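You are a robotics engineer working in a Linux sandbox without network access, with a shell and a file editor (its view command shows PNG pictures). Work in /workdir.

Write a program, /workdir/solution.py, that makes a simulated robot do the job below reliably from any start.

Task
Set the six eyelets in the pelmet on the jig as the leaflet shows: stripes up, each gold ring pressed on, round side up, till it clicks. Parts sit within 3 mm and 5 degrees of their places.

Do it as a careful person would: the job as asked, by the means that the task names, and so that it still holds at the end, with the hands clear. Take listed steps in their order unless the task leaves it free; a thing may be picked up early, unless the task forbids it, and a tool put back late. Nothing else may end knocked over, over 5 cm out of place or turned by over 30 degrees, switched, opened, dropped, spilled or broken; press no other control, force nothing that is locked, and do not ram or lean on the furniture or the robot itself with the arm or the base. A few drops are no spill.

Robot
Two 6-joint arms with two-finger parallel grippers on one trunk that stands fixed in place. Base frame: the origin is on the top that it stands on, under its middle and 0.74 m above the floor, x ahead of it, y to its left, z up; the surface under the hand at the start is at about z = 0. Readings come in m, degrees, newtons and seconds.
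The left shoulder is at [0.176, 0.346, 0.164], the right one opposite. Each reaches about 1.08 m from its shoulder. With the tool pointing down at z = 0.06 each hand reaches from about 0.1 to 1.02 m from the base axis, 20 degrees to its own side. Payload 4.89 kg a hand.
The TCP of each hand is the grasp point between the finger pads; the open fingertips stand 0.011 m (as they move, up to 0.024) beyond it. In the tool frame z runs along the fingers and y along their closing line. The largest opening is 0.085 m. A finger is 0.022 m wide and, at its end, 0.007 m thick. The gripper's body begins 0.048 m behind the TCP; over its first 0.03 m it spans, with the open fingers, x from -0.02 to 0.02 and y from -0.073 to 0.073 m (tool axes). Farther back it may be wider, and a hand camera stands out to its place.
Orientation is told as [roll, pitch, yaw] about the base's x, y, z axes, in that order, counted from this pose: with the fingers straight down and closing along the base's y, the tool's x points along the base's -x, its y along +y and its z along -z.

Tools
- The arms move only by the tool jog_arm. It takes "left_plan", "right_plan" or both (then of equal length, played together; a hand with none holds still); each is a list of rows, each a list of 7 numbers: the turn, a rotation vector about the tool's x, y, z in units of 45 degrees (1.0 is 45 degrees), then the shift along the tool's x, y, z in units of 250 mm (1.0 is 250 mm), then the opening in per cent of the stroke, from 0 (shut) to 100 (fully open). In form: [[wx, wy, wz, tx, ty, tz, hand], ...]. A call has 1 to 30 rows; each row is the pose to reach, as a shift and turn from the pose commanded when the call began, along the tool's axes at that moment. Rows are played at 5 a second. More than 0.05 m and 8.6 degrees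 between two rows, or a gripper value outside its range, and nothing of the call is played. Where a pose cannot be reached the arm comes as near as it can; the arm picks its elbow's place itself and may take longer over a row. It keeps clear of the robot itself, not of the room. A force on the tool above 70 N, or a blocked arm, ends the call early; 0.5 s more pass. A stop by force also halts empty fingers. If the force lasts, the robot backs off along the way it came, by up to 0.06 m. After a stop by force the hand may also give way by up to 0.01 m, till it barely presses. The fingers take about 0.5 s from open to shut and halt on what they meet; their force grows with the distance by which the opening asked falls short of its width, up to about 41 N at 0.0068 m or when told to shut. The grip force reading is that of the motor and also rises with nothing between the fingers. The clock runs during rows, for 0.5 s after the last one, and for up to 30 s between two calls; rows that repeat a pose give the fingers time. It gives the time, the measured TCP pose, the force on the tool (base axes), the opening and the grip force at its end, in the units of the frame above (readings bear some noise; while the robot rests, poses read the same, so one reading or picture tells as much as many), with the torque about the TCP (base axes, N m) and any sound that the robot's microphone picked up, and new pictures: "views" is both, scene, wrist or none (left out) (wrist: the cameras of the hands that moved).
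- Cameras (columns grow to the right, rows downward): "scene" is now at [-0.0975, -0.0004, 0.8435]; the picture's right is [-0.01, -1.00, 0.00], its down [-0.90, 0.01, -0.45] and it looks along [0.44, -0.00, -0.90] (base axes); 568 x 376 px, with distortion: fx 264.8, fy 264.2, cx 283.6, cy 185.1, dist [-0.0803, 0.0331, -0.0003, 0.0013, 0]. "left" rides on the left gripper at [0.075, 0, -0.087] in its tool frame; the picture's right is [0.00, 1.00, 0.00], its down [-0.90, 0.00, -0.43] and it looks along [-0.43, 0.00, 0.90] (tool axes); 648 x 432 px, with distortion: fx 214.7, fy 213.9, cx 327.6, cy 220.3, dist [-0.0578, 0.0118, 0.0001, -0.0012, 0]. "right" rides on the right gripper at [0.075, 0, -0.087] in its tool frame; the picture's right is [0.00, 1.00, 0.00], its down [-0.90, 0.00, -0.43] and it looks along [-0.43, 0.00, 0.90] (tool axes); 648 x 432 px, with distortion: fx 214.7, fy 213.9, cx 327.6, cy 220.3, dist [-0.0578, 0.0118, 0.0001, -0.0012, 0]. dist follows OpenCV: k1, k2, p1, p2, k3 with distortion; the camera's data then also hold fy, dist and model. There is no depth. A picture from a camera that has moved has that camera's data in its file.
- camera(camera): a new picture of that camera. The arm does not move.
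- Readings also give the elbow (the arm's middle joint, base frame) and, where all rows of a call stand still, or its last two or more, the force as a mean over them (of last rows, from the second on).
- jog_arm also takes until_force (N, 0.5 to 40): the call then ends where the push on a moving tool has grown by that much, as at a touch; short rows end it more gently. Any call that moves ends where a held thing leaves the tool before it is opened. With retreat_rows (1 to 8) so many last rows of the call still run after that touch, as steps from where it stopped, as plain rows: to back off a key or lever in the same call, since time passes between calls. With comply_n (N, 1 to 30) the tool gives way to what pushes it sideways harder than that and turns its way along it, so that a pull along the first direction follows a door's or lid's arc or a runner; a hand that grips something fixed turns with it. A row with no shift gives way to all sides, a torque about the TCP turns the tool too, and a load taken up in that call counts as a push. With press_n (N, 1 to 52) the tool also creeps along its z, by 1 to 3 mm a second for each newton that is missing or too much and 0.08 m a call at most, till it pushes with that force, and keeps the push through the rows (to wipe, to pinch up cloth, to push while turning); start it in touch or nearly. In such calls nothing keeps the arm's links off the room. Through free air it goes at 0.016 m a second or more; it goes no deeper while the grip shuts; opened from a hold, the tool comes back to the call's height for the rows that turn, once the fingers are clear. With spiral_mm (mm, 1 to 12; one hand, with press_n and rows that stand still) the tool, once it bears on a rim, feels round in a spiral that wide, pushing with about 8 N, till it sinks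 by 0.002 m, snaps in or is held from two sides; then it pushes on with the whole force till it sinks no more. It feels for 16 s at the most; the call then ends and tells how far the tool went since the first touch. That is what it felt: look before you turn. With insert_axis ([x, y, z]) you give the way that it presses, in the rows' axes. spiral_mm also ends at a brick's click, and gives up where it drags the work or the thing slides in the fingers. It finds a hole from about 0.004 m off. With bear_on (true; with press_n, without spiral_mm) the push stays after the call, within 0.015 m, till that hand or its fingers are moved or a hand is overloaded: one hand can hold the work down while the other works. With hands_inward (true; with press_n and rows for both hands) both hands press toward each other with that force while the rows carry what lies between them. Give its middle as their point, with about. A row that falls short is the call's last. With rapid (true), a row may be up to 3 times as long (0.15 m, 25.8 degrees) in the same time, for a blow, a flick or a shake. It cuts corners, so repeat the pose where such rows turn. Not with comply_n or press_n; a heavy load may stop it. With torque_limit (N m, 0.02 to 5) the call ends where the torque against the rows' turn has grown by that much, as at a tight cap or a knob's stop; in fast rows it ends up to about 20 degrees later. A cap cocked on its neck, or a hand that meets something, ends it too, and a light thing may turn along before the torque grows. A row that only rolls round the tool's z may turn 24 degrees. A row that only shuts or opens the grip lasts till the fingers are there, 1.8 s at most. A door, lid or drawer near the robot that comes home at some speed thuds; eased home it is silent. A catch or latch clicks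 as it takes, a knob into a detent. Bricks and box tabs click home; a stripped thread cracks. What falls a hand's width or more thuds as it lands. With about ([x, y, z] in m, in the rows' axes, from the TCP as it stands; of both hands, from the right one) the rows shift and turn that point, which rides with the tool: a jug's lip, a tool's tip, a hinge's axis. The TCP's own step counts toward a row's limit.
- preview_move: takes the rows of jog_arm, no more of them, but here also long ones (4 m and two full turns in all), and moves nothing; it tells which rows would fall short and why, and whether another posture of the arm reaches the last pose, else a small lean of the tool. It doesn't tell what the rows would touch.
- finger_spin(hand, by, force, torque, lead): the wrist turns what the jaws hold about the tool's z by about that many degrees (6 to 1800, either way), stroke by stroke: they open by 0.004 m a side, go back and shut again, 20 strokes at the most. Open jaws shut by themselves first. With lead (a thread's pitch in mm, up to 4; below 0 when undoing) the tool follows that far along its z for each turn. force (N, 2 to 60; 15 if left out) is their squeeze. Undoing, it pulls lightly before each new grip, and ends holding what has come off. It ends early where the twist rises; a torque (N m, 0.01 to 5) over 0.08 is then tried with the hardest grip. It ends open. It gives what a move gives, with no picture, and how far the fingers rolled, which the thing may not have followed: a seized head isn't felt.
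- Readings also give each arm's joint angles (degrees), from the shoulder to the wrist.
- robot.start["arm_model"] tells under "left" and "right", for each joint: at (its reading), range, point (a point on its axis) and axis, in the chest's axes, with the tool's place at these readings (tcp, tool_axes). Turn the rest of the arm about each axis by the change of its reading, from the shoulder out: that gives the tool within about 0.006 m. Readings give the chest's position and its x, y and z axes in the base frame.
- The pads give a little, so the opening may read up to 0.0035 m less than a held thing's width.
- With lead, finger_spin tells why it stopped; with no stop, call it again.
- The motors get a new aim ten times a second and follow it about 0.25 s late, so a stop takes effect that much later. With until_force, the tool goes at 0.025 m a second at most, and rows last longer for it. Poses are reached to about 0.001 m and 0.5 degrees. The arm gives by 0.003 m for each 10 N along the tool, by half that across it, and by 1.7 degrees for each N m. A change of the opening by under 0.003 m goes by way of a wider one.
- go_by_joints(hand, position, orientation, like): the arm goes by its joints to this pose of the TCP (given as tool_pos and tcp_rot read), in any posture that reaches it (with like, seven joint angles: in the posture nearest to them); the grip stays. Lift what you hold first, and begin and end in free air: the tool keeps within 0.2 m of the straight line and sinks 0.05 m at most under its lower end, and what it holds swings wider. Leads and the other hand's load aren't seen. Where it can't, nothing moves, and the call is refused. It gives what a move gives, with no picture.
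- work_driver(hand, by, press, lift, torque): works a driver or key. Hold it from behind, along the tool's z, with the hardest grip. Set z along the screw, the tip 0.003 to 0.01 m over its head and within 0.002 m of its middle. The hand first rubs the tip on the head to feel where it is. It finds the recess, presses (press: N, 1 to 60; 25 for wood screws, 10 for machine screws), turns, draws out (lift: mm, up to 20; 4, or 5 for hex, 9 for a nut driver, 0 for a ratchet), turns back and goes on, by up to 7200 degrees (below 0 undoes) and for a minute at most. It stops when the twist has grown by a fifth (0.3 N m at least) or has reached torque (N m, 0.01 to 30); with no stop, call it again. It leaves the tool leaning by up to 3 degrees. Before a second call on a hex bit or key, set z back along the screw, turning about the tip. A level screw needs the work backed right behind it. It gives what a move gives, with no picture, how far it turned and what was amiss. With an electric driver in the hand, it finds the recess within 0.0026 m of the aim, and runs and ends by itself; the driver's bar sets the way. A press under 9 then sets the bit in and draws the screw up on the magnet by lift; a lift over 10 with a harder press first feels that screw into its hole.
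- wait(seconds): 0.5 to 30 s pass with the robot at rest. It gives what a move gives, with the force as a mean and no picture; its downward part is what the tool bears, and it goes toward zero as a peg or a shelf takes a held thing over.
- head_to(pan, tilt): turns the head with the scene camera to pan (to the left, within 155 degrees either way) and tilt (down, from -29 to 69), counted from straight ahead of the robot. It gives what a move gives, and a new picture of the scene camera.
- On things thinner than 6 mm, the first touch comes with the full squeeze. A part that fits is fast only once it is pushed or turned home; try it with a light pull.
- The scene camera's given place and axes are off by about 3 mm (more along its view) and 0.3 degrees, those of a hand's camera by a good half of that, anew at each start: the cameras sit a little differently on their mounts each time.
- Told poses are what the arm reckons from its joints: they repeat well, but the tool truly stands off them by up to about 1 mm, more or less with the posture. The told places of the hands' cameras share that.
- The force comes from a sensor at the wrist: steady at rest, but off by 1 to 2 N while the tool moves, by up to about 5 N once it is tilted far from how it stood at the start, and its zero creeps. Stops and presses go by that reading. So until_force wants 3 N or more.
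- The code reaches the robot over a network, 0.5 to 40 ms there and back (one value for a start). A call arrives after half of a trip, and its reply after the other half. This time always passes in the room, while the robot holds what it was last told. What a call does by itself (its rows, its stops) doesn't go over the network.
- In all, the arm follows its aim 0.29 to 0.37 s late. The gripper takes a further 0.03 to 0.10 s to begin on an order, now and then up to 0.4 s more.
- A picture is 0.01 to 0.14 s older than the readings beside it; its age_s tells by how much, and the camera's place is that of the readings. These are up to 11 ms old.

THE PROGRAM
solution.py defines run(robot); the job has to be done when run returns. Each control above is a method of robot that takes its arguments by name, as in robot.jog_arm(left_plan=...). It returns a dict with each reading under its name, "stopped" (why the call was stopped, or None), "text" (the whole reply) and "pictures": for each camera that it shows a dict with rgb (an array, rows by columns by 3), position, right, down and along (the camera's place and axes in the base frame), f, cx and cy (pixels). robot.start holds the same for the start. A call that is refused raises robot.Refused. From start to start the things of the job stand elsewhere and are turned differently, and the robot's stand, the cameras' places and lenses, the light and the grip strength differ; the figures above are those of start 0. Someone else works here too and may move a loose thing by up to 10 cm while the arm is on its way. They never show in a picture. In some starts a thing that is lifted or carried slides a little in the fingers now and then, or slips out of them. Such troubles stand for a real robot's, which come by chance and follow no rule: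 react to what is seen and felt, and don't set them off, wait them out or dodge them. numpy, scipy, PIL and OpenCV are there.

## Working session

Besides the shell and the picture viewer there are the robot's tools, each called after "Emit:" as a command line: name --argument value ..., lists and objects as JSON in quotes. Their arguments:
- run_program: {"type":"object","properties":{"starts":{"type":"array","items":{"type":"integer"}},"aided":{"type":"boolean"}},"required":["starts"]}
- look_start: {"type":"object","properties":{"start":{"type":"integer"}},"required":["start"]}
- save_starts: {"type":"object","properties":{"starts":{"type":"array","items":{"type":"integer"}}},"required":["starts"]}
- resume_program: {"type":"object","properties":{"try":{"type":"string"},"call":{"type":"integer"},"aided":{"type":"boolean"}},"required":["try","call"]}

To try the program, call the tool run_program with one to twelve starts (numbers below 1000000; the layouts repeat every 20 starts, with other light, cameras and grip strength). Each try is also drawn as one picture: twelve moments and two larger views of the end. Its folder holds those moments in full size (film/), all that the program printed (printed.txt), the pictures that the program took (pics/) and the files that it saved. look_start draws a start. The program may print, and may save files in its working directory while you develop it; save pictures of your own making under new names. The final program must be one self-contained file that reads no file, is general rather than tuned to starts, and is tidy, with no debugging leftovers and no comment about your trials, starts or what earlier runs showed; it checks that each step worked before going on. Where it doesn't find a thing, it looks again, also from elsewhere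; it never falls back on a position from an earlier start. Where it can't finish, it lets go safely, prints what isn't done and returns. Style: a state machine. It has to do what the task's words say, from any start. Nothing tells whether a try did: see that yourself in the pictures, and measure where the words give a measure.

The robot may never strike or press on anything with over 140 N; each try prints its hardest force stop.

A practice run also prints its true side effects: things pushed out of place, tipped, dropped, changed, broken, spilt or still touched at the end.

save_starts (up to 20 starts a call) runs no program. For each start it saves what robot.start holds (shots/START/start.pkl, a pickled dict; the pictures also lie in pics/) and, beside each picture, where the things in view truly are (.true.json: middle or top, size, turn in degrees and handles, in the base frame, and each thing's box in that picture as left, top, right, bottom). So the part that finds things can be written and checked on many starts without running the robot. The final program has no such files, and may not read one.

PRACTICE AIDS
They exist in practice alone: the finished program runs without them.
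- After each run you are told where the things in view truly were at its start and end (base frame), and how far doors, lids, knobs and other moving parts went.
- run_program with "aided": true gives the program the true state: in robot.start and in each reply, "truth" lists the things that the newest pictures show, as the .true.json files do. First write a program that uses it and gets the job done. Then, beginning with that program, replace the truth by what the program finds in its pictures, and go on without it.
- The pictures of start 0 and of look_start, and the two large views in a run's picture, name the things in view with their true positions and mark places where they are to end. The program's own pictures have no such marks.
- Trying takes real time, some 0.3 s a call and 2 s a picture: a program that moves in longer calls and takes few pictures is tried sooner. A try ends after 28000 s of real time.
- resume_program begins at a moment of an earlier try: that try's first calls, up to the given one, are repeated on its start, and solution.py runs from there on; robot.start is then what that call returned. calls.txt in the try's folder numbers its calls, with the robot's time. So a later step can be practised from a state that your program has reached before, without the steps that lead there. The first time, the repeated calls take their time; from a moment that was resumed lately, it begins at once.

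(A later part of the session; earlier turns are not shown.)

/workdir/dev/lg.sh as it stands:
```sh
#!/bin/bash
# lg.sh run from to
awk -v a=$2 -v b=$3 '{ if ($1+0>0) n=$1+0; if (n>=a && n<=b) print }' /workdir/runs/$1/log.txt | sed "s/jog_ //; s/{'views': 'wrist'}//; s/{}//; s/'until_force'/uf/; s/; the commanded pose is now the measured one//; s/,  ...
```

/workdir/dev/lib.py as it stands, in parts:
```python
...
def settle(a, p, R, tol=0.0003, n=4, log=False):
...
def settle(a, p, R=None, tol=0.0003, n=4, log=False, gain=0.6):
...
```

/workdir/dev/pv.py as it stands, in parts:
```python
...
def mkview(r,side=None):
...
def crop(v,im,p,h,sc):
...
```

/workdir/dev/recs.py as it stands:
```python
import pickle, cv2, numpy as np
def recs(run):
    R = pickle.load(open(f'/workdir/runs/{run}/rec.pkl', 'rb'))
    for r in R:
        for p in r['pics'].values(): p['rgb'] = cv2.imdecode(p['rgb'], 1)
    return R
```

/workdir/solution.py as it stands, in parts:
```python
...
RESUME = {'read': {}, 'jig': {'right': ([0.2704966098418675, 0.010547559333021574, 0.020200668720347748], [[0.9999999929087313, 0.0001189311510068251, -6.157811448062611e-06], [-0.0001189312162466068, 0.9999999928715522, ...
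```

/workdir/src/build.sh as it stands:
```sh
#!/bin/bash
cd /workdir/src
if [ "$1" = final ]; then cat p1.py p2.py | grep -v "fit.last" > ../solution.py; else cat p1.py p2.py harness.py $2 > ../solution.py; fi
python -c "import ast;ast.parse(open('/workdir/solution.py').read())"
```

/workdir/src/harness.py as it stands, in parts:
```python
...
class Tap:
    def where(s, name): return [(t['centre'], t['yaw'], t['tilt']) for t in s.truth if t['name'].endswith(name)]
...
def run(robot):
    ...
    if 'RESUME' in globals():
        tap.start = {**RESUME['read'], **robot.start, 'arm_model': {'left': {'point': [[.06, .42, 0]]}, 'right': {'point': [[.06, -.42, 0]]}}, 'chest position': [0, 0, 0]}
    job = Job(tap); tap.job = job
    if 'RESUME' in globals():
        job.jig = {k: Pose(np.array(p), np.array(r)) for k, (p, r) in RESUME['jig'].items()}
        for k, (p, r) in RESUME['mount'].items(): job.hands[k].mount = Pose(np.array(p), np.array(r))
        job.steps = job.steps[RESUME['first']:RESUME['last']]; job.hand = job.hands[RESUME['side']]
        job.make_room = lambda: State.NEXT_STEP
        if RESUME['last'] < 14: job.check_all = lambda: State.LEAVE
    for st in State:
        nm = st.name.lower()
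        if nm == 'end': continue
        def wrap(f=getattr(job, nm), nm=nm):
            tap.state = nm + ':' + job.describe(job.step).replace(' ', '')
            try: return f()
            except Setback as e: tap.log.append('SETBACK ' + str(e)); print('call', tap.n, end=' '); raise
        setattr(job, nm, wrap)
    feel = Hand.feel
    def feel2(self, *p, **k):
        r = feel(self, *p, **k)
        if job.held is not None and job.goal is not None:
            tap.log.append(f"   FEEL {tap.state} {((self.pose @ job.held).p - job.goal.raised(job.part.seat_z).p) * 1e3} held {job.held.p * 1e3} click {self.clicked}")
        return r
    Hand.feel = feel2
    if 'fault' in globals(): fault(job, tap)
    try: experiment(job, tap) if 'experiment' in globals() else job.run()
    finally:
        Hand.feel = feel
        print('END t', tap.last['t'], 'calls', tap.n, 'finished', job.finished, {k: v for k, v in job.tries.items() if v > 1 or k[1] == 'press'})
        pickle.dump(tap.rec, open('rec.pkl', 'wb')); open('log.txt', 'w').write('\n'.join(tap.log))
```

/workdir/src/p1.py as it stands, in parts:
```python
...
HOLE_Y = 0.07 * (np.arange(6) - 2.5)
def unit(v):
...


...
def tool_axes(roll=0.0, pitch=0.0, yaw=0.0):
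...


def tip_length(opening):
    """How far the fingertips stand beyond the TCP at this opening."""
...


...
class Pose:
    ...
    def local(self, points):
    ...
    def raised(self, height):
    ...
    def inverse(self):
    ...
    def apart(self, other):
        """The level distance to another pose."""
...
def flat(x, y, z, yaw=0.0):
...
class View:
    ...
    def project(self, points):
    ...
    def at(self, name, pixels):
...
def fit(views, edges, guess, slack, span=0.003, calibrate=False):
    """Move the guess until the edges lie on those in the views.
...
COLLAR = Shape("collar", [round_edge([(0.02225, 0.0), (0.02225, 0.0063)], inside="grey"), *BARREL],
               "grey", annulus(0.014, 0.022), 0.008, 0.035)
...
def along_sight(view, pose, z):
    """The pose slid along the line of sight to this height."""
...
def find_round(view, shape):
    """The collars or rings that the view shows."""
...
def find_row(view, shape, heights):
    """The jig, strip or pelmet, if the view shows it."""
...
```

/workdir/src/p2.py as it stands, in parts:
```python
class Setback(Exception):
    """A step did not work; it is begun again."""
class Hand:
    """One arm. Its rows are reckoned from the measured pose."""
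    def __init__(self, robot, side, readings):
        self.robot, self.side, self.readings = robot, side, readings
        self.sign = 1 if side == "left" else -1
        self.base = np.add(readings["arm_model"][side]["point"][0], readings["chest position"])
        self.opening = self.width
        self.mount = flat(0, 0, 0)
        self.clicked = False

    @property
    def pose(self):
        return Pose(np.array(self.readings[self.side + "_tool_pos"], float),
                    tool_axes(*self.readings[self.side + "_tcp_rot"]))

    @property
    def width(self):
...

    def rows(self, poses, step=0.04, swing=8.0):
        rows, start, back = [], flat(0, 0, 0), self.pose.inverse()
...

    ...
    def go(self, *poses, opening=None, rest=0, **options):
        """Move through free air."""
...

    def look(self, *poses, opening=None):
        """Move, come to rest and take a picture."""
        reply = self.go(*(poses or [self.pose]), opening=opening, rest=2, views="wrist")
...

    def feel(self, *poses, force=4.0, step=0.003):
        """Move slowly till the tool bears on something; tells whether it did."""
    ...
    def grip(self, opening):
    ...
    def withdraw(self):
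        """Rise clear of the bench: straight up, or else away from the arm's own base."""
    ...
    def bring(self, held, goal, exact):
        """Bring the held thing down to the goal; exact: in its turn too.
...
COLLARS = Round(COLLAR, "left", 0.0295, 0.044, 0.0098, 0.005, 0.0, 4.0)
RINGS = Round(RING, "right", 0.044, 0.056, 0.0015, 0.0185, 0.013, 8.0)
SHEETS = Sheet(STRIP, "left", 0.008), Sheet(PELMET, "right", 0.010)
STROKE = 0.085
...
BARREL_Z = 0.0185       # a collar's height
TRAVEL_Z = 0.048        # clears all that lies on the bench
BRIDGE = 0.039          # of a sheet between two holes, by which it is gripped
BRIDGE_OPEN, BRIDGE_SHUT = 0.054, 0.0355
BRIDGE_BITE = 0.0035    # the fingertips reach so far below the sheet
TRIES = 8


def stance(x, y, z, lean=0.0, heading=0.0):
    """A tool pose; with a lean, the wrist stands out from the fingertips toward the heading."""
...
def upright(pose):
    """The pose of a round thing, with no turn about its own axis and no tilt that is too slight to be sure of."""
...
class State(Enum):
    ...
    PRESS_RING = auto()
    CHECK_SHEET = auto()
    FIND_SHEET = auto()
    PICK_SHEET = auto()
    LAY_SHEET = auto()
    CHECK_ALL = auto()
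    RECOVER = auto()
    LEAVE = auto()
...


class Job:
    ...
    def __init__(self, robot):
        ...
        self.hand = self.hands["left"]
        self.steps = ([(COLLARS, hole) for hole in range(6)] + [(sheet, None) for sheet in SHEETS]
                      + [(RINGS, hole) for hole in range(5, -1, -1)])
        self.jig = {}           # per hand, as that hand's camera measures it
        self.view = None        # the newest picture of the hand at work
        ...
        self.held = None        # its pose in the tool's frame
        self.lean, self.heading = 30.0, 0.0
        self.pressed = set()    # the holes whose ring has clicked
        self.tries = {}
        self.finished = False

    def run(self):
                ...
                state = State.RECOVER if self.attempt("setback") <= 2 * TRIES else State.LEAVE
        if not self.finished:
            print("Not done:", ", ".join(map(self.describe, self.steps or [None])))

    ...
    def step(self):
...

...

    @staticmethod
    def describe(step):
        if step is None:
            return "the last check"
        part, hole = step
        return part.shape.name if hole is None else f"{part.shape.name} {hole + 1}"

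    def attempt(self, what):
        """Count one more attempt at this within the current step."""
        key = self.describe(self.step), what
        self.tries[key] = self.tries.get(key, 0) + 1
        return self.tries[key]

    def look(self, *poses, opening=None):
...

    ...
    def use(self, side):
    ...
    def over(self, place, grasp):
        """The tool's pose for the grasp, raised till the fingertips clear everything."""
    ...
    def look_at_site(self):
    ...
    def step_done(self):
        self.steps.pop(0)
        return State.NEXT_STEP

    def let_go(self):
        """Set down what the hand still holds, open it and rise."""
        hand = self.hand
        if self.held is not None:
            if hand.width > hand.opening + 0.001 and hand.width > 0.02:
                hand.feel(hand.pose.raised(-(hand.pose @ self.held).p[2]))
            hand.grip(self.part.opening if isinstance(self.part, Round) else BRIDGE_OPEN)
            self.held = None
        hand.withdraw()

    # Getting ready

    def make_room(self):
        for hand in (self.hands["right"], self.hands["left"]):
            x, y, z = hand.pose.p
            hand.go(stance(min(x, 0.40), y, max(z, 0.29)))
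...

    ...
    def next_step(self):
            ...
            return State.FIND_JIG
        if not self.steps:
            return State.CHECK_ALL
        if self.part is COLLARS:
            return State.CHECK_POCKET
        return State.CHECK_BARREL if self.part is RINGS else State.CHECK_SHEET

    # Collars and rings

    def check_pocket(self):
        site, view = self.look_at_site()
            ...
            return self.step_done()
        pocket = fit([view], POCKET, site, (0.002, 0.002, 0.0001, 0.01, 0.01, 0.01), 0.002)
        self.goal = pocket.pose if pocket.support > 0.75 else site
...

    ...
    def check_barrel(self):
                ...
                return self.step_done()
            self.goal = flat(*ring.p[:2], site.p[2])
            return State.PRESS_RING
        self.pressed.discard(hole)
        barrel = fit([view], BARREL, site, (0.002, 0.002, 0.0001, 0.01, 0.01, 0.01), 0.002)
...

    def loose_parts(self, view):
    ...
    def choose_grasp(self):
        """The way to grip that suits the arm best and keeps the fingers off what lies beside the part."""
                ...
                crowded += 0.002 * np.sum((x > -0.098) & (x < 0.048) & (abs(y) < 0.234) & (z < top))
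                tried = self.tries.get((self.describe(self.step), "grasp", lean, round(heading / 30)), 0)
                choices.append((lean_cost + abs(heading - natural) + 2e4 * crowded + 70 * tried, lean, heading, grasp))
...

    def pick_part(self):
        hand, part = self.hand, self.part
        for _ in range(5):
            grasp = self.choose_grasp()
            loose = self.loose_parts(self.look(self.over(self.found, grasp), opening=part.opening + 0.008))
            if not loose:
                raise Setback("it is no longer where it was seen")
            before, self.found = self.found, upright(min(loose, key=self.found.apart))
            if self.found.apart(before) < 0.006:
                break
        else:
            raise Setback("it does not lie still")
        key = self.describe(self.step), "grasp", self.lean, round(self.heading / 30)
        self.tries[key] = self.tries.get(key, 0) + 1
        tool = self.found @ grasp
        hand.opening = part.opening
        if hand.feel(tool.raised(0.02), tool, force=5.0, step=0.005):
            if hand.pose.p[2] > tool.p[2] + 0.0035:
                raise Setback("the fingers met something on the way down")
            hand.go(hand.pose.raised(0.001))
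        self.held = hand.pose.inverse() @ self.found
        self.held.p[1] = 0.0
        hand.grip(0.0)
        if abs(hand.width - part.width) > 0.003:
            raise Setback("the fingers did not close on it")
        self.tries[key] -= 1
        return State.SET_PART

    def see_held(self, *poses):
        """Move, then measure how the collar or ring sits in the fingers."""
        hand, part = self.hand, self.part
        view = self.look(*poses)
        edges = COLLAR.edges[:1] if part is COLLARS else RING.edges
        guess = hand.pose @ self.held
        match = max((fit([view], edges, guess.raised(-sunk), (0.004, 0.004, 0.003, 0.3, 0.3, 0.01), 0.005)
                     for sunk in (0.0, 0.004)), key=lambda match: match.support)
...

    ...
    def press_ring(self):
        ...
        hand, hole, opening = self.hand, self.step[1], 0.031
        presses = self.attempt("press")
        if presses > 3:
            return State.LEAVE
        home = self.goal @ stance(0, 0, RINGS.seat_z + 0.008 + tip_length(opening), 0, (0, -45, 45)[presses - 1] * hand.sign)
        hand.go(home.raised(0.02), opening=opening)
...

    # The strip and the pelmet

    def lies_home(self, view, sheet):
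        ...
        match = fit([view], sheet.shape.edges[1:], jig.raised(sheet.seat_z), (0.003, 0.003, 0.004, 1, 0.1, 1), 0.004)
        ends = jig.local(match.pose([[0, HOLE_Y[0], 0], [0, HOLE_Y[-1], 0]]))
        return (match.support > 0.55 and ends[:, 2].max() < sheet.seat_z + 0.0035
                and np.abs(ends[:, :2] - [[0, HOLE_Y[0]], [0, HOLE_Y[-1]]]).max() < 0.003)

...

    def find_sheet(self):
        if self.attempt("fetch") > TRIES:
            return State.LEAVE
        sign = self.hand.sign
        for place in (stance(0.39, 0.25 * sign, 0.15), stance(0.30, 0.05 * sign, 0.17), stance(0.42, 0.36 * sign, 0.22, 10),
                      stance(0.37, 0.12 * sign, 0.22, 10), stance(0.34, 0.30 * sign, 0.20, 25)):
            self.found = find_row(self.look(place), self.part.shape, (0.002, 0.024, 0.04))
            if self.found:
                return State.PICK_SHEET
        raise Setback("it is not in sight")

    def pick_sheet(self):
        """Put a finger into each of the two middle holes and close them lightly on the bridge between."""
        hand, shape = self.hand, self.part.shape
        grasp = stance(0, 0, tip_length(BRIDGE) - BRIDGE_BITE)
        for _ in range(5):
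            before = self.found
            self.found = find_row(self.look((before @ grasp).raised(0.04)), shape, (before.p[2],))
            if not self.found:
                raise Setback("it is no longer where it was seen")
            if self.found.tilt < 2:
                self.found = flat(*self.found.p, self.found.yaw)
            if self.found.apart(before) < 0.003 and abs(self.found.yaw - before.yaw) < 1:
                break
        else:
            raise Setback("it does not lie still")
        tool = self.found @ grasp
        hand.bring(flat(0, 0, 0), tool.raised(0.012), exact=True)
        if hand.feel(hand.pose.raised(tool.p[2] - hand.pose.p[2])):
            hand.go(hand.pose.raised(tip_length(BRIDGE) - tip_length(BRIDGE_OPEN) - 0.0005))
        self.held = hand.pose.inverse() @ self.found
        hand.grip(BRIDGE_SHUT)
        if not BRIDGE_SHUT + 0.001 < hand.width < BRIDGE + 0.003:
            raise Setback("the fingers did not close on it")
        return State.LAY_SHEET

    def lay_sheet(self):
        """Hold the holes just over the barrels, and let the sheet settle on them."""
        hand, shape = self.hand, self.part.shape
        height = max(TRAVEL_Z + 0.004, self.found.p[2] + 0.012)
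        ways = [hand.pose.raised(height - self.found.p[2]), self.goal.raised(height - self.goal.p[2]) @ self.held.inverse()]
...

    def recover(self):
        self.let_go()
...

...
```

```bash
cd /workdir/src && python - <<'E'
s=open('p2.py').read()
def rep(a,b):
    global s
    assert s.count(a)==1,(a,s.count(a)); s=s.replace(a,b)
def between(a,b,new):
    global s
    i=s.index(a); j=s.index(b,i); s=s[:i]+new+s[j:]
rep('''    CHECK_SHEET = auto()
''','''    CHECK_ROW = auto()
    CHECK_SHEET = auto()
''')
rep('''    CHECK_ALL = auto()
''','''    SLIDE_SHEET = auto()
''')
rep('''    def rows(self, poses''','''    @property
    def holds(self):
        """Whether something keeps the fingers apart."""
        return self.width > max(self.opening + 0.0015, 0.02)

    def rows(self, poses''')
between('''        self.steps = ([(COLLARS''','''        self.jig = {}''','''        self.steps = ([(COLLARS, hole) for hole in (0, 1, 2, 3, 4, 5, None)] + [(sheet, None) for sheet in SHEETS]
                      + [(RINGS, hole) for hole in (5, 4, 3, 2, 1, 0, None)])
''')
rep('''        self.finished = False
''','')
rep('''        self.lean, self.heading = 30.0, 0.0
''','''        self.origin = None      # a free place to put it back
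        self.lean, self.heading = 30.0, 0.0
''')
rep('''        if not self.finished:
            print("Not done:", ", ".join(map(self.describe, self.steps or [None])))''','''        if self.steps:
            print("Not done:", ", ".join(map(self.describe, self.steps)))''')
between('''        if step is None:
            return "the last check"''','''    def attempt''','''        if step is None:
            return "leaving"
        part, hole = step
        if hole is not None:
            return f"{part.shape.name} {hole + 1}"
        return part.shape.name if isinstance(part, Sheet) else f"check of the {part.shape.name}s"

''')
rep('''        self.steps.pop(0)
        return State.NEXT_STEP
''','''        self.steps.pop(0)
        self.origin = None
        return State.NEXT_STEP
''')
between('''    def let_go(self):''','''    # Getting ready''','''    def let_go(self):
        """Put back what the hand still holds, open it and rise."""
        hand, origin = self.hand, self.origin
        if self.held is not None and hand.holds:
            self.origin = None
            if origin:
                height = max(TRAVEL_Z + 0.01 - (hand.pose @ self.held).p[2], 0.005)
                hand.go(hand.pose.raised(height), Pose(np.append(origin.p[:2], hand.pose.p[2] + height), origin.r))
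            hand.feel(hand.pose.raised(-(hand.pose @ self.held).p[2] - 0.002))
        self.held = None
        if hand.opening < BRIDGE + 0.002:
            hand.grip(hand.width + 0.014)
        hand.withdraw()

''')
between('''        if not self.steps:
            return State.CHECK_ALL''','''    # Collars and rings''','''        if not self.steps:
            return State.LEAVE
        if isinstance(self.part, Sheet):
            return State.CHECK_SHEET
        if self.step[1] is None:
            return State.CHECK_ROW
        return State.CHECK_POCKET if self.part is COLLARS else State.CHECK_BARREL

''')
between('''    def check_pocket(self):''','''        pocket = fit(''','''    @staticmethod
    def collar_in(view, site):
        """Whether a collar sits down in this pocket."""
        collar = fit([view], COLLAR.edges, site, (0.003, 0.003, 0.003, 8, 8, 0.01), 0.004)
        return (collar.support > 0.75 and along_sight(view, collar.pose, site.p[2]).apart(site) < 0.0025
                and collar.pose.tilt < 3 and collar.pose.p[2] < site.p[2] + 0.0015)

    def check_pocket(self):
        site, view = self.look_at_site()
        if self.collar_in(view, site):
            return self.step_done()
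''')
rep('''            self.goal = flat(*ring.p[:2], site.p[2])
            return State.PRESS_RING
''','''            if self.attempt("press") % 4:
                self.goal = flat(*ring.p[:2], site.p[2])
                return State.PRESS_RING
''')
rep('''        presses = self.attempt("press")
        if presses > 3:
            return State.LEAVE
''','''        presses = self.count("press") % 4
''')
rep('''    def look(self, *poses, opening=None):
        self.view =''','''    def count(self, what):
        return self.tries.get((self.describe(self.step), what), 0)

    def look(self, *poses, opening=None):
        self.view =''')
rep('''        key = self.describe(self.step), what
        self.tries[key] = self.tries.get(key, 0) + 1
        return self.tries[key]
''','''        self.tries[self.describe(self.step), what] = self.count(what) + 1
        return self.count(what)
''')
rep('''tried = self.tries.get((self.describe(self.step), "grasp", lean, round(heading / 30)), 0)''','''tried = self.count((lean, round(heading / 30)))''')
between('''    def pick_part(self):''','''    def see_held''','''    def pick_part(self):
        hand, part = self.hand, self.part
        for _ in range(5):
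            grasp = self.choose_grasp()
            loose = self.loose_parts(self.look(self.over(self.found, grasp), opening=part.opening + 0.008))
            if not loose:
                raise self.missed("it is no longer where it was seen")
            before, self.found = self.found, upright(min(loose, key=self.found.apart))
            if self.found.apart(before) < 0.006:
                break
        else:
            raise self.missed("it does not lie still")
        tool = self.found @ grasp
        hand.opening = part.opening
        if hand.feel(tool.raised(0.02), tool, force=5.0, step=0.005):
            if hand.pose.p[2] > tool.p[2] + 0.0035:
                raise self.missed("the fingers met something on the way down")
            hand.go(hand.pose.raised(0.001))
        held = hand.pose.inverse() @ self.found
        hand.grip(0.0)
        if abs(hand.width - part.width) > 0.003:
            raise self.missed("the fingers did not close on it")
        self.held = Pose(held.p * [1, 0, 1], held.r)
        if self.found.p[2] < 0.012:
            self.origin = flat(*self.found.p) @ grasp
        elif self.origin:
            self.origin = Pose(self.origin.p, tool_axes(0.0, self.lean, self.origin.yaw))
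        return State.SET_PART

    def missed(self, why):
        """The setback of a grasp that failed; another one is preferred from now on."""
        self.attempt((self.lean, round(self.heading / 30)))
        return Setback(why)

''')
rep('''    # The strip and the pelmet
''','''    def check_row(self):
        """Look along the finished row; each place that is in doubt is seen to again."""
        part = self.part
        self.use(part.side)
        view = self.look(self.jig[part.side] @ stance(0.05, 0, 0.09, 30), opening=STROKE)
        in_place = self.collar_in if part is COLLARS else self.ring_on
        self.steps[1:1] = [(part, hole) for hole in range(6) if not in_place(view, self.site(hole))]
        return self.step_done()

    # The strip and the pelmet
''')
between('''    def find_sheet(self):''','''    def recover(self):''','''    def find_sheet(self):
        if self.attempt("fetch") > 2 * TRIES:
            return State.LEAVE
        sign = self.hand.sign
        lookouts = [stance(0.39, 0.25 * sign, 0.15), stance(0.30, 0.05 * sign, 0.17), stance(0.37, 0.0, 0.10),
                    stance(0.42, 0.36 * sign, 0.22, 10), stance(0.37, 0.12 * sign, 0.22, 10),
                    stance(0.34, 0.30 * sign, 0.20, 25)]
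        self.found = find_row(self.view, self.part.shape, (0.03, 0.04))
        if self.found and self.on_barrels():
            return State.SLIDE_SHEET
        for place in lookouts:
            self.found = find_row(self.look(place), self.part.shape, (0.002, 0.024, 0.04))
            if self.found:
                return State.SLIDE_SHEET if self.on_barrels() else State.PICK_SHEET
        raise Setback("it is not in sight")

    def on_barrels(self):
        """Whether the sheet lies where barrels or the fence would be in the way of fingers in its holes."""
        x, y, z = self.goal.local(self.found.p)
        return -0.03 < x < 0.056 and abs(y) < 0.2 and z > 0.006

    def pick_sheet(self):
        """Put a finger into each of two holes and close them lightly on the bridge between."""
        hand, shape = self.hand, self.part.shape
        bridge = (0.0, 0.07, -0.07)[self.count("blocked") % 3] * hand.sign
        grasp = stance(0, bridge, tip_length(BRIDGE) - BRIDGE_BITE)
        for _ in range(5):
            before = self.found
            self.found = find_row(self.look((before @ grasp).raised(0.04)), shape, (before.p[2],))
            if not self.found:
                raise Setback("it is no longer where it was seen")
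            if self.found.tilt < 2:
                self.found = flat(*self.found.p, self.found.yaw)
            if self.found.apart(before) < 0.003 and abs(self.found.yaw - before.yaw) < 1:
                break
        else:
            raise Setback("it does not lie still")
        tool = self.found @ grasp
        hand.bring(flat(0, 0, 0), tool @ flat(0, 0, -0.012), exact=True)
        blocked = hand.feel(hand.pose @ flat(0, 0, hand.pose.local(tool.p)[2]))
        if not blocked:
            tool = hand.pose
            hand.grip(BRIDGE_SHUT)
        if blocked or hand.pose.p[2] > tool.p[2] + 0.0013:
            self.attempt("blocked")
            raise Setback("something is in the way of the fingers")
        if not hand.holds or hand.width > BRIDGE + 0.003:
            raise Setback("the fingers did not close on it")
        self.held = tool.inverse() @ self.found
        self.origin = self.found @ grasp if self.found.tilt < 2 else None
        return State.LAY_SHEET

    def lay_sheet(self):
        """Carry the sheet beside the jig and then across, hold its holes just over the barrels, and let it settle."""
        hand, shape = self.hand, self.part.shape
        height = max(TRAVEL_Z + 0.004, self.found.p[2] + 0.012 + 0.09 * math.sin(math.radians(self.found.tilt)))
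        above = self.goal.raised(height - self.goal.p[2])
        beside = above @ flat(min(self.goal.local(self.found.p)[0], 0.15), 0, 0)
        ways = [hand.pose.raised(height - self.found.p[2]), beside @ self.held.inverse(), above @ self.held.inverse()]
        for _ in range(4):
            view = self.look(*ways)
            guess = hand.pose @ self.held
            match = fit([view], shape.edges, guess, (0.005, 0.003, 0.004, 3, 2, 3), 0.006)
            if match.support < 0.45 or not hand.holds:
                raise Setback("it is no longer in the fingers")
            self.held = hand.pose.inverse() @ match.pose
            if not ways and np.abs(match.pose(ROW_ENDS) - self.goal(ROW_ENDS))[:, :2].max() < 0.0008:
                break
            hand.bring(self.held, self.goal.raised(BARREL_Z + BRIDGE_BITE + 0.003), exact=True)
            ways = []
        hand.feel(hand.pose.raised(-0.007))
        hand.grip(BRIDGE_OPEN)
        self.held = None
        hand.go(hand.pose.raised(0.03))
        return State.NEXT_STEP

    def slide_sheet(self):
        """The sheet has come down on top of the barrels: slide it under two fingertips till it drops over them."""
        hand, opening = self.hand, 0.063
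        sheet = flat(*self.found.p[:2], self.goal.p[2] + BARREL_Z, self.found.yaw)
        touch = sheet @ stance(0, 0.035 * hand.sign, tip_length(opening) + 0.002)
        hand.go(touch.raised(0.03), touch.raised(0.012), opening=opening)
        if hand.feel(touch.raised(-0.004)):
            home = flat(*self.goal.p[:2], sheet.p[2], self.goal.yaw)
            start, end = hand.pose, home @ sheet.inverse() @ hand.pose
            beyond = Pose(end.p + 0.0015 * unit(end.p - start.p), end.r)
            hand.play(hand.rows([start] * 3 + [beyond] * 2, 0.003)[:30], press_n=6)
        hand.play(hand.rows([hand.pose.raised(0.03)]))
        return State.NEXT_STEP

    # The end

''')
rep('''        ends = jig.local(match.pose([[0, HOLE_Y[0], 0], [0, HOLE_Y[-1], 0]]))
''','''        ends = jig.local(match.pose(ROW_ENDS))
''')
rep('''                and np.abs(ends[:, :2] - [[0, HOLE_Y[0]], [0, HOLE_Y[-1]]]).max() < 0.003)''','''                and np.abs(ends - ROW_ENDS)[:, :2].max() < 0.003)''')
rep('''TRIES = 8
''','''ROW_ENDS = np.array([[0, HOLE_Y[0], 0], [0, HOLE_Y[-1], 0]])
TRIES = 8
''')
open('p2.py','w').write(s)
h=open('harness.py').read()
h=h.replace("'finished', job.finished","'finished', not job.steps").replace("        if RESUME['last'] < 14: job.check_all = lambda: State.LEAVE\n","")
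h=h.replace("if job.held is not None and job.goal is not None","if job.held is not None and job.goal is not None and job.steps")
open('harness.py','w').write(h)
E
cat > f1.py <<'E'
# drops each part once, somewhere in its first carry
def fault(job, tap):
    import random
    rnd = random.Random(int(tap.start['right_tool_pos'][0] * 1e4) + SEED)
    play, dropped = Hand.play, set()
    def play2(self, rows, **o):
        key = tap.state
        if key.startswith(('set_part', 'lay_sheet')) and o.get('views') and key not in dropped and any(k in key for k in KINDS):
            dropped.add(key)
            k = rnd.choice([rnd.randrange(1, len(rows)), rnd.randrange(max(1, len(rows) - 7), len(rows))])
            wide = 100 * (self.width + 0.006) / STROKE
            play(self, rows[:k] + [r[:6] + [wide] for r in (rows[k:] + rows[-1:] * 3)[:3]])
            r = play(self, self.rows([self.pose.raised(0.004)] * 2), views='wrist')
            name = key.split(':')[1].rstrip('123456')
            tap.log.append(f'DROP {key} row {k}/{len(rows)}')
            print('drop', key.split(':')[1], f'{k}/{len(rows)}', [w for w in tap.where(name) if w[2] > 1 or (w[0][2] > .02 and not abs(w[0][0] - .27) < .002)], end='; ')
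            return {**r, 'stopped': 'left'}
        return play(self, rows, **o)
    Hand.play = play2
KINDS = ('collar', 'ring', 'strip', 'pelmet'); SEED = 0
E
./build.sh dev f1.py; python -m pyflakes p2.py 2>/dev/null | grep -v "undefined name" | head
```

```text
(no output)
```

Emit:
run_program --starts '[0,1,2]' --aided true

```text
start 0: the program ran to its end; ended at 607 s after 429 calls; force stops 0; side effects: none; picture: runs/020_start0/film.png
truly, at the start (base frame, m): buckram strip middle [0.414, 0.277, 0.025], turned -90.0 degrees; striped pelmet middle [0.409, -0.215, 0.026], turned -90.0 degrees; eyelet collar middle [0.197, 0.446, 0.014], turned -89.0 degrees; eyelet collar middle [0.198, 0.373, 0.014], turned -89.0 degrees; eyelet collar middle [0.2, 0.3, 0.014], turned -89.0 degrees; eyelet collar middle [0.269, 0.447, 0.014], turned -89.0 degrees; eyelet collar middle [0.27, 0.374, 0.014], turned -89.0 degrees; eyelet collar middle [0.272, 0.301, 0.014], turned -89.0 degrees; eyelet ring middle [0.204, -0.306, 0.009], turned -91.0 degrees; eyelet ring middle [0.203, -0.379, 0.009], turned -91.0 degrees; eyelet ring middle [0.276, -0.306, 0.009], turned -91.0 degrees; eyelet ring middle [0.275, -0.379, 0.009], turned -91.0 degrees; eyelet ring middle [0.275, -0.452, 0.009], turned -91.0 degrees; leaflet middle [0.595, 0.045, 0.133], turned -92.0 degrees; pelmet rest middle [0.41, -0.215, 0.012], turned -90.0 degrees; back ring tray middle [0.234, 0.374, 0.005], turned -89.0 degrees
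truly, at the end (base frame, m): buckram strip middle [0.276, -0.209, 0.037], turned -104.0 degrees; striped pelmet middle [0.253, -0.202, 0.039], turned -104.0 degrees; eyelet collar middle [0.333, -0.042, 0.024], turned -109.0 degrees; eyelet collar middle [0.269, -0.025, 0.029], turned -100.0 degrees; eyelet collar middle [0.27, -0.094, 0.029], turned -72.0 degrees; eyelet collar middle [0.269, 0.046, 0.029], turned -106.0 degrees; eyelet collar middle [0.27, 0.116, 0.029], turned -106.0 degrees; eyelet collar middle [0.271, -0.164, 0.029], turned -84.0 degrees; eyelet ring middle [0.203, -0.379, 0.009], turned -91.0 degrees; eyelet ring middle [0.203, -0.452, 0.009], turned -91.0 degrees; eyelet ring middle [0.322, -0.064, 0.062], turned -11.0 degrees; eyelet ring middle [0.275, -0.379, 0.009], turned -91.0 degrees; eyelet ring middle [0.27, 0.185, 0.024], turned -90.0 degrees; buckram rest middle [0.414, 0.277, 0.012], turned -90.0 degrees; front ring tray middle [0.239, -0.379, 0.005], turned -91.0 degrees; back ring tray middle [0.235, 0.374, 0.005], turned -89.0 degrees
drop collar1 14/16 []; call 23 collar 1: the left hand was stopped: left
drop collar2 6/14 [([0.228, 0.148, 0.038], -81.0, 9)]; call 35 collar 2: the left hand was stopped: left
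drop collar3 9/15 [([0.27, 0.12, 0.032], -98.0, 8)]; call 61 collar 3: the left hand was stopped: left
drop collar4 10/15 []; call 87 collar 4: the left hand was stopped: left
drop collar6 6/11 []; call 112 collar 6: the left hand was stopped: left
drop strip 9/14 [([0.379, 0.009, 0.028], -89.0, 1)]; call 140 strip: the left hand was stopped: left
drop pelmet 11/13 [([0.266, 0.009, 0.04], -90.0, 0)]; call 171 pelmet: the right hand was stopped: left
drop ring6 16/17 []; call 196 ring 6: the right hand was stopped: left
call 207 ring 6: the right hand was stopped: stopped in row 1 (right hand): the held thing left the tool; the commanded pose is now the measured one
call 218 ring 6: the right hand fell short
call 229 ring 6: the right hand fell short
call 253 ring 6: the right hand was stopped: stopped in row 1 (right hand): the held thing left the tool; the commanded pose is now the measured one
call 264 ring 6: the right hand fell short
call 275 ring 6: the right hand fell short
call 309 ring 6: it does not go in
call 310 ring 6: the right hand was stopped: stopped in row 11 (right hand): the held thing left the tool; the commanded pose is now the measured one
Not done: ring 6, ring 5, ring 4, ring 3, ring 2, ring 1, check of the rings
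END t 607.4 calls 429 finished False {('collar 2', 'fetch'): 2, ('collar 3', 'fetch'): 2, ('collar 4', 'fetch'): 2, ('collar 6', 'fetch'): 2, ('strip', 'fetch'): 2, ('pelmet', 'fetch'): 4, ('ring 6', 'fetch'): 9, ('ring 6', 'setback'): 9, ('ring 6', 'press'): 16}

start 1: the program ran to its end; ended at 411 s after 221 calls; force stops 0; side effects: none; picture: runs/020_start1/film.png
truly, at the start (base frame, m): buckram strip middle [0.414, 0.257, 0.025], turned -93.0 degrees; striped pelmet middle [0.409, -0.215, 0.026], turned -90.0 degrees; eyelet collar middle [0.216, 0.39, 0.014], turned -90.0 degrees; eyelet collar middle [0.216, 0.317, 0.014], turned -90.0 degrees; eyelet collar middle [0.288, 0.463, 0.014], turned -90.0 degrees; eyelet collar middle [0.288, 0.39, 0.014], turned -90.0 degrees; eyelet collar middle [0.288, 0.317, 0.014], turned -90.0 degrees; eyelet ring middle [0.198, -0.301, 0.009], turned -86.0 degrees; eyelet ring middle [0.202, -0.374, 0.009], turned -86.0 degrees; eyelet ring middle [0.207, -0.447, 0.009], turned -86.0 degrees; eyelet ring middle [0.27, -0.297, 0.009], turned -86.0 degrees; eyelet ring middle [0.274, -0.37, 0.009], turned -86.0 degrees; eyelet ring middle [0.279, -0.443, 0.009], turned -86.0 degrees; leaflet middle [0.588, 0.05, 0.133], turned -90.0 degrees; pelmet rest middle [0.41, -0.215, 0.012], turned -90.0 degrees; buckram rest middle [0.414, 0.257, 0.012], turned -93.0 degrees
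truly, at the end (base frame, m): buckram strip middle [0.414, 0.257, 0.025], turned -93.0 degrees; striped pelmet middle [0.409, -0.215, 0.026], turned -90.0 degrees; eyelet collar middle [0.27, 0.114, 0.029], turned -102.0 degrees; eyelet collar middle [0.27, -0.025, 0.029], turned -91.0 degrees; eyelet collar middle [0.203, 0.257, 0.02], turned -153.0 degrees; eyelet collar middle [0.27, -0.095, 0.029], turned -112.0 degrees; eyelet collar middle [0.27, -0.165, 0.029], turned -97.0 degrees; eyelet ring middle [0.198, -0.301, 0.009], turned -86.0 degrees; eyelet ring middle [0.202, -0.374, 0.009], turned -86.0 degrees; eyelet ring middle [0.207, -0.447, 0.009], turned -86.0 degrees; eyelet ring middle [0.27, -0.297, 0.009], turned -86.0 degrees; eyelet ring middle [0.274, -0.37, 0.009], turned -86.0 degrees; eyelet ring middle [0.279, -0.443, 0.009], turned -86.0 degrees; buckram rest middle [0.414, 0.257, 0.012], turned -93.0 degrees; back ring tray middle [0.251, 0.389, 0.005], turned -90.0 degrees; front ring tray middle [0.238, -0.372, 0.005], turned -86.0 degrees
drop collar1 16/17 []; call 23 collar 1: the left hand was stopped: left
drop collar2 4/15 [([0.203, 0.257, 0.02], -153.0, 33)]; call 35 collar 2: the left hand was stopped: left
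drop collar3 11/15 [([0.259, 0.062, 0.034], -101.0, 0), ([0.203, 0.257, 0.02], -153.0, 33)]; call 62 collar 3: the left hand was stopped: left
drop collar4 6/15 [([0.203, 0.257, 0.02], -153.0, 33)]; call 86 collar 4: the left hand was stopped: left
call 109 collar 5: it is no longer where it was seen
drop collar5 5/12 [([0.255, 0.292, 0.017], -105.0, 7), ([0.203, 0.257, 0.02], -153.0, 33)]; call 119 collar 5: the left hand was stopped: left
call 144 collar 6: it is no longer where it was seen
call 155 collar 6: none is in sight
call 161 collar 6: it is no longer where it was seen
call 172 collar 6: none is in sight
call 182 collar 6: it is no longer where it was seen
call 193 collar 6: none is in sight
call 204 collar 6: none is in sight
call 215 collar 6: none is in sight
Not done: collar 6, check of the collars, strip, pelmet, ring 6, ring 5, ring 4, ring 3, ring 2, ring 1, check of the rings
END t 411.4 calls 221 finished False {('collar 2', 'fetch'): 2, ('collar 3', 'fetch'): 2, ('collar 4', 'fetch'): 2, ('collar 5', 'fetch'): 3, ('collar 5', 'setback'): 2, ('collar 6', 'fetch'): 9, ('collar 6', 'setback'): 8}

start 2: the program ran to its end; ended at 875 s after 608 calls; force stops 0; side effects: none; picture: runs/020_start2/film.png
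truly, at the start (base frame, m): buckram strip middle [0.406, 0.272, 0.025], turned -89.0 degrees; striped pelmet middle [0.395, -0.22, 0.026], turned -91.0 degrees; eyelet collar middle [0.203, 0.379, 0.014], turned -92.0 degrees; eyelet collar middle [0.2, 0.306, 0.014], turned -92.0 degrees; eyelet collar middle [0.277, 0.45, 0.014], turned -92.0 degrees; eyelet collar middle [0.275, 0.377, 0.014], turned -92.0 degrees; eyelet ring middle [0.214, -0.29, 0.009], turned -90.0 degrees; eyelet ring middle [0.214, -0.363, 0.009], turned -90.0 degrees; eyelet ring middle [0.214, -0.436, 0.009], turned -90.0 degrees; eyelet ring middle [0.286, -0.29, 0.009], turned -90.0 degrees; eyelet ring middle [0.286, -0.363, 0.009], turned -90.0 degrees; eyelet ring middle [0.286, -0.436, 0.009], turned -90.0 degrees; leaflet middle [0.585, 0.028, 0.133], turned -89.0 degrees; pelmet rest middle [0.395, -0.22, 0.012], turned -91.0 degrees; buckram rest middle [0.406, 0.272, 0.012], turned -89.0 degrees; eyelet setting jig middle [0.245, 0.01, 0.019], turned -90.0 degrees
truly, at the end (base frame, m): buckram strip middle [0.271, 0.01, 0.031], turned -90.0 degrees; striped pelmet middle [0.244, 0.01, 0.034], turned -90.0 degrees; eyelet collar middle [0.271, 0.184, 0.034], turned -136.0 degrees; eyelet collar middle [0.271, 0.045, 0.032], turned -99.0 degrees; eyelet collar middle [0.27, -0.096, 0.03], turned -77.0 degrees; eyelet collar middle [0.271, 0.115, 0.029], turned -135.0 degrees; eyelet collar middle [0.27, -0.025, 0.031], turned -107.0 degrees; eyelet collar middle [0.271, -0.165, 0.029], turned -141.0 degrees; eyelet ring middle [0.256, 0.114, 0.042], turned -86.0 degrees; eyelet ring middle [0.27, -0.096, 0.038], turned -98.0 degrees; eyelet ring middle [0.271, -0.165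, 0.037], turned -127.0 degrees; eyelet ring middle [0.271, 0.184, 0.042], turned -91.0 degrees; eyelet ring middle [0.27, -0.025, 0.039], turned -57.0 degrees; buckram rest middle [0.406, 0.272, 0.012], turned -89.0 degrees; front ring tray middle [0.25, -0.363, 0.005], turned -90.0 degrees; back ring tray middle [0.239, 0.378, 0.005], turned -92.0 degrees
 ring4 2/15 []; call 266 ring 4: the right hand was stopped: left
drop ring3 8/13 [([0.25, -0.151, 0.04], -86.0, 9)]; call 291 ring 3: the right hand was stopped: left
drop ring2 1/5 [([0.251, -0.15, 0.04], -87.0, 9)]; call 315 ring 2: the right hand was stopped: left
drop ring1 9/11 [([0.267, -0.184, 0.04], -56.0, 10)]; call 340 ring 1: the right hand was stopped: left
call 364 ring 1: the right hand was stopped: stopped in row 1 (right hand): the held thing left the tool; the commanded pose is now the measured one
call 375 ring 1: the right hand was stopped: stopped in row 1 (right hand): the held thing left the tool; the commanded pose is now the measured one
call 386 ring 1: the right hand fell short
call 410 ring 1: the right hand was stopped: stopped in row 1 (right hand): the held thing left the tool; the commanded pose is now the measured one
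call 421 ring 1: the right hand was stopped: stopped in row 1 (right hand): the held thing left the tool; the commanded pose is now the measured one
call 432 ring 1: the right hand fell short
call 461 ring 1: the right hand was stopped: stopped in row 1 (right hand): the held thing left the tool; the commanded pose is now the measured one
call 472 ring 1: the right hand fell short
call 483 ring 1: the right hand fell short
call 507 ring 1: the right hand was stopped: stopped in row 1 (right hand): the held thing left the tool; the commanded pose is now the measured one
call 518 ring 1: the right hand was stopped: stopped in row 1 (right hand): the held thing left the tool; the commanded pose is now the measured one
call 529 ring 1: the right hand was stopped: stopped in row 1 (right hand): the held thing left the tool; the commanded pose is now the measured one
call 566 ring 1: the right hand was stopped: stopped in row 1 (right hand): the held thing left the tool; the commanded pose is now the measured one
call 590 ring 1: the right hand was stopped: stopped in row 1 (right hand): the held thing left the tool; the commanded pose is now the measured one
call 601 ring 1: the right hand fell short
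Not done: ring 1, check of the rings
END t 875.5 calls 608 finished False {('collar 1', 'fetch'): 2, ('collar 2', 'fetch'): 2, ('collar 4', 'fetch'): 2, ('collar 5', 'fetch'): 2, ('strip', 'fetch'): 2, ('pelmet', 'fetch'): 2, ('ring 6', 'fetch'): 2, ('ring 5', 'fetch'): 2, ('ring 4', 'fetch'): 2, ('ring 3', 'fetch'): 2, ('ring 2', 'fetch'): 2, ('ring 1', 'fetch'): 9, ('ring 1', 'setback'): 16, ('ring 1', 'press'): 20}
```

```bash
cd /workdir && dev/lg.sh 020_start0 196 222 | grep -v prev | cut -c1-200; cd dev; python - <<'E'
from recs import *
for i,r in enumerate(recs('020_start0')):
    if 195<=r['n']<=235: print(i,r['n'],[(t['name'][-6:],t['centre'],t['tilt']) for t in r['truth'] if t['name'].endswith(('ring','collar')) and t['centre'][1]>.15])
E
```

```text
196 t311.8 set_part:ring6  r [0.2701,0.1861,0.0801] [0.2,29.5,30.4] w0.0 F[-0.5,-0.7,-1.0] g33.3  PIC73
DROP set_part:ring6 row 16/17
SETBACK the right hand was stopped: left
197 t313.0 recover:ring6  r [0.2701,0.1861,0.0801] [0.2,29.5,30.4] w0.0139 F[-0.6,-0.6,-0.8] g0.0 
199 t314.0 recover:ring6  r [0.27,0.1863,0.1098] [0.2,29.5,30.4] w0.0139 F[-0.5,-0.4,-0.7] g0.0 
200 t315.2 check_barrel:ring6  r [0.2727,0.1865,0.0846] [-0.1,30.2,29.7] w0.0605 F[-0.2,-0.6,-0.1] g0.1  PIC74
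201 t317.0 press_ring:ring6  r [0.2705,0.1832,0.0847] [0.1,0.0,0.2] w0.0313 F[-0.5,0.2,-0.2] g0.0 
202 t317.8 press_ring:ring6  r [0.2698,0.1834,0.0782] [0.0,0.0,0.3] w0.0313 F[-0.6,0.1,0.2] g0.1 
203 t318.6 press_ring:ring6  r [0.2698,0.1847,0.076] [0.0,0.0,0.3] w0.0313 F[0.0,0.3,-0.3] g0.2 
204 t319.4 press_ring:ring6  r [0.2698,0.1837,0.0752] [0.0,0.0,0.3] w0.0313 F[-0.4,0.4,-0.2] g0.1 
205 t321.0 press_ring:ring6 {uf: 4.0} r [0.27,0.1837,0.0656] [0.0,0.0,0.3] w0.0313 F[-0.3,-0.1,-0.1] g0.1 ['heard: snap']
206 t323.6 press_ring:ring6 {'press_n': 34} r [0.2706,0.1855,0.0645] [0.1,-0.3,-0.1] w0.0319 F[-2.7,-2.2,35.2] g5.3 
207 t324.7 press_ring:ring6  r [0.2696,0.184,0.0651] [0.0,0.1,-0.2] w0.0307 F[-0.4,0.3,-0.4] g0.1 ['stopped in row 1 (right hand): the held thing left the tool']
SETBACK the right hand was stopped: stopped in row 1 (right hand): the held thing left the tool
208 t325.9 recover:ring6  r [0.2696,0.184,0.065] [0.0,0.1,-0.2] w0.045 F[-0.5,0.1,-0.3] g0.1 
210 t326.9 recover:ring6  r [0.2695,0.1841,0.1112] [0.1,0.1,-0.2] w0.045 F[-0.4,0.0,-0.4] g0.1 
211 t329.1 check_barrel:ring6  r [0.2732,0.1862,0.084] [0.3,30.2,30.1] w0.0601 F[-0.9,0.0,-0.4] g0.1  PIC75
212 t330.8 press_ring:ring6  r [0.2702,0.1852,0.0851] [-0.2,-0.1,45.3] w0.0307 F[0.2,-0.1,-0.1] g0.0 
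213 t331.5 press_ring:ring6  r [0.27,0.1851,0.0775] [-0.2,0.0,45.2] w0.0307 F[-0.2,0.1,0.0] g0.1 
214 t332.3 press_ring:ring6  r [0.2703,0.1853,0.0766] [-0.2,0.0,45.2] w0.0307 F[-0.3,0.2,-0.3] g0.1 
215 t333.1 press_ring:ring6  r [0.2702,0.1851,0.0745] [-0.2,0.0,45.2] w0.0307 F[-0.5,-0.2,0.0] g0.0 
216 t334.8 press_ring:ring6 {uf: 4.0} r [0.2703,0.1851,0.0649] [-0.2,0.0,45.2] w0.0307 F[0.0,-0.1,0.6] g0.1 
217 t337.4 press_ring:ring6 {'press_n': 43} r [0.27,0.1857,0.0645] [-0.4,-0.2,44.9] w0.0329 F[-6.3,-11.8,44.1] g9.8 
218 t338.2 press_ring:ring6  r [0.2702,0.1856,0.0649] [-0.2,-0.1,44.9] w0.0307 F[-1.4,-4.1,12.7] g2.0 
SETBACK the right hand fell short
219 t339.8 recover:ring6  r [0.2703,0.1856,0.065] [-0.2,0.0,44.9] w0.0453 F[-0.3,-0.2,0.0] g0.1 
221 t340.8 recover:ring6  r [0.27,0.1855,0.105] [-0.2,0.0,44.9] w0.0453 F[0.1,0.1,-0.3] g0.1 
222 t342.8 check_barrel:ring6  r [0.2728,0.1859,0.085] [0.3,29.9,30.2] w0.0601 F[-1.0,-0.4,-0.3] g0.0  PIC76
73 196 [('collar', [0.27, 0.185, 0.029], 0), ('t ring', [0.27, 0.185, 0.039], 0)]
74 200 [('collar', [0.27, 0.185, 0.029], 0), ('t ring', [0.27, 0.185, 0.039], 0)]
75 211 [('collar', [0.27, 0.186, 0.029], 0), ('t ring', [0.27, 0.186, 0.037], 0)]
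76 222 [('collar', [0.27, 0.186, 0.029], 0), ('t ring', [0.27, 0.186, 0.037], 0)]
77 233 [('collar', [0.27, 0.186, 0.029], 0), ('t ring', [0.27, 0.186, 0.037], 0)]
78 235 [('collar', [0.27, 0.186, 0.029], 0), ('t ring', [0.27, 0.186, 0.037], 0)]
```

```bash
cd /workdir/dev; head -c 1200 ../runs/020_start2/printed.txt | sed 's/call [0-9]* [a-z]* *[0-9]*: the [a-z]* hand was stopped: left//'; cat > t5.py <<'E'
from pv import *
R=recs('020_start1'); ims=[]
P=flat(0.203,0.257,0.015)
for i,r in enumerate(R):
    if 138<=r['n']<=162:
        v=mkview(r); F=find_round(v,COLLAR)
        print(i,r['n'],r['tag'],v.tool.p,[((f.p*1e3).round(),round(f.tilt)) for f in F if f.apart(P)<.04])
        if v.at('clear',v.project(P.p[None,None]))[0,0]>0:
            im=np.clip(v.rgb[...,::-1]*1.3,0,255).astype(np.uint8); im=cv2.resize(im,None,fx=2,fy=2); c=crop(v,im,P.p,60,2).copy(); cv2.putText(c,str(i),(4,20),0,.6,(0,255,255),2); ims.append(c)
sheet(ims[:12],6)
E
python t5.py | cut -c1-150
```

```text
drop collar1 13/16 []; 
drop collar2 10/15 [([0.249, 0.034, 0.034], -83.0, 0)]; 
drop collar3 14/15 []; 
drop collar4 12/13 [([0.27, 0.045, 0.032], -105.0, 7)]; 
drop collar5 10/13 [([0.269, 0.168, 0.033], -133.0, 11)]; 
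drop collar6 10/11 []; 
drop strip 3/14 [([0.405, 0.197, 0.026], -89.0, 1)]; 
drop pelmet 8/13 [([0.376, 0.01, 0.026], -90.0, 0)]; 
drop ring6 1/16 []; 
drop ring5 12/15 [([0.262, 0.072, 0.04], -98.0, 9)]; 
drop ring4 2/15 []; 
drop ring3 8/13 [([0.25, -0.151, 0.04], -86.0, 9)]; 
drop ring2 1/5 [([0.251, -0.15, 0.04], -87.0, 9)]; 
drop ring56 138 find_part:collar6 [0.34 0.34 0.11] []
57 139 find_part:collar6 [ 0.33 -0.    0.14] []
58 140 find_part:collar6 [0.46 0.4  0.16] []
59 141 find_part:collar6 [0.33 0.5  0.13] []
60 142 find_part:collar6 [0.3  0.2  0.12] [(array([199., 257.,   5.]), 23)]
61 144 pick_part:collar6 [0.2  0.27 0.08] []
62 147 check_pocket:collar6 [0.27 0.18 0.08] []
63 148 find_part:collar6 [0.34 0.34 0.11] []
64 149 find_part:collar6 [ 0.33 -0.    0.14] []
65 150 find_part:collar6 [0.46 0.4  0.16] []
66 151 find_part:collar6 [0.33 0.5  0.13] []
67 152 find_part:collar6 [0.3  0.2  0.12] []
68 153 find_part:collar6 [0.38 0.12 0.16] []
69 154 find_part:collar6 [ 0.38 -0.1   0.16] []
70 155 find_part:collar6 [ 0.3  -0.12  0.12] []
71 158 check_pocket:collar6 [0.27 0.18 0.08] []
72 159 find_part:collar6 [0.34 0.34 0.11] [(array([197., 250.,   5.]), 31)]
73 161 pick_part:collar6 [0.2  0.26 0.07] []
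```

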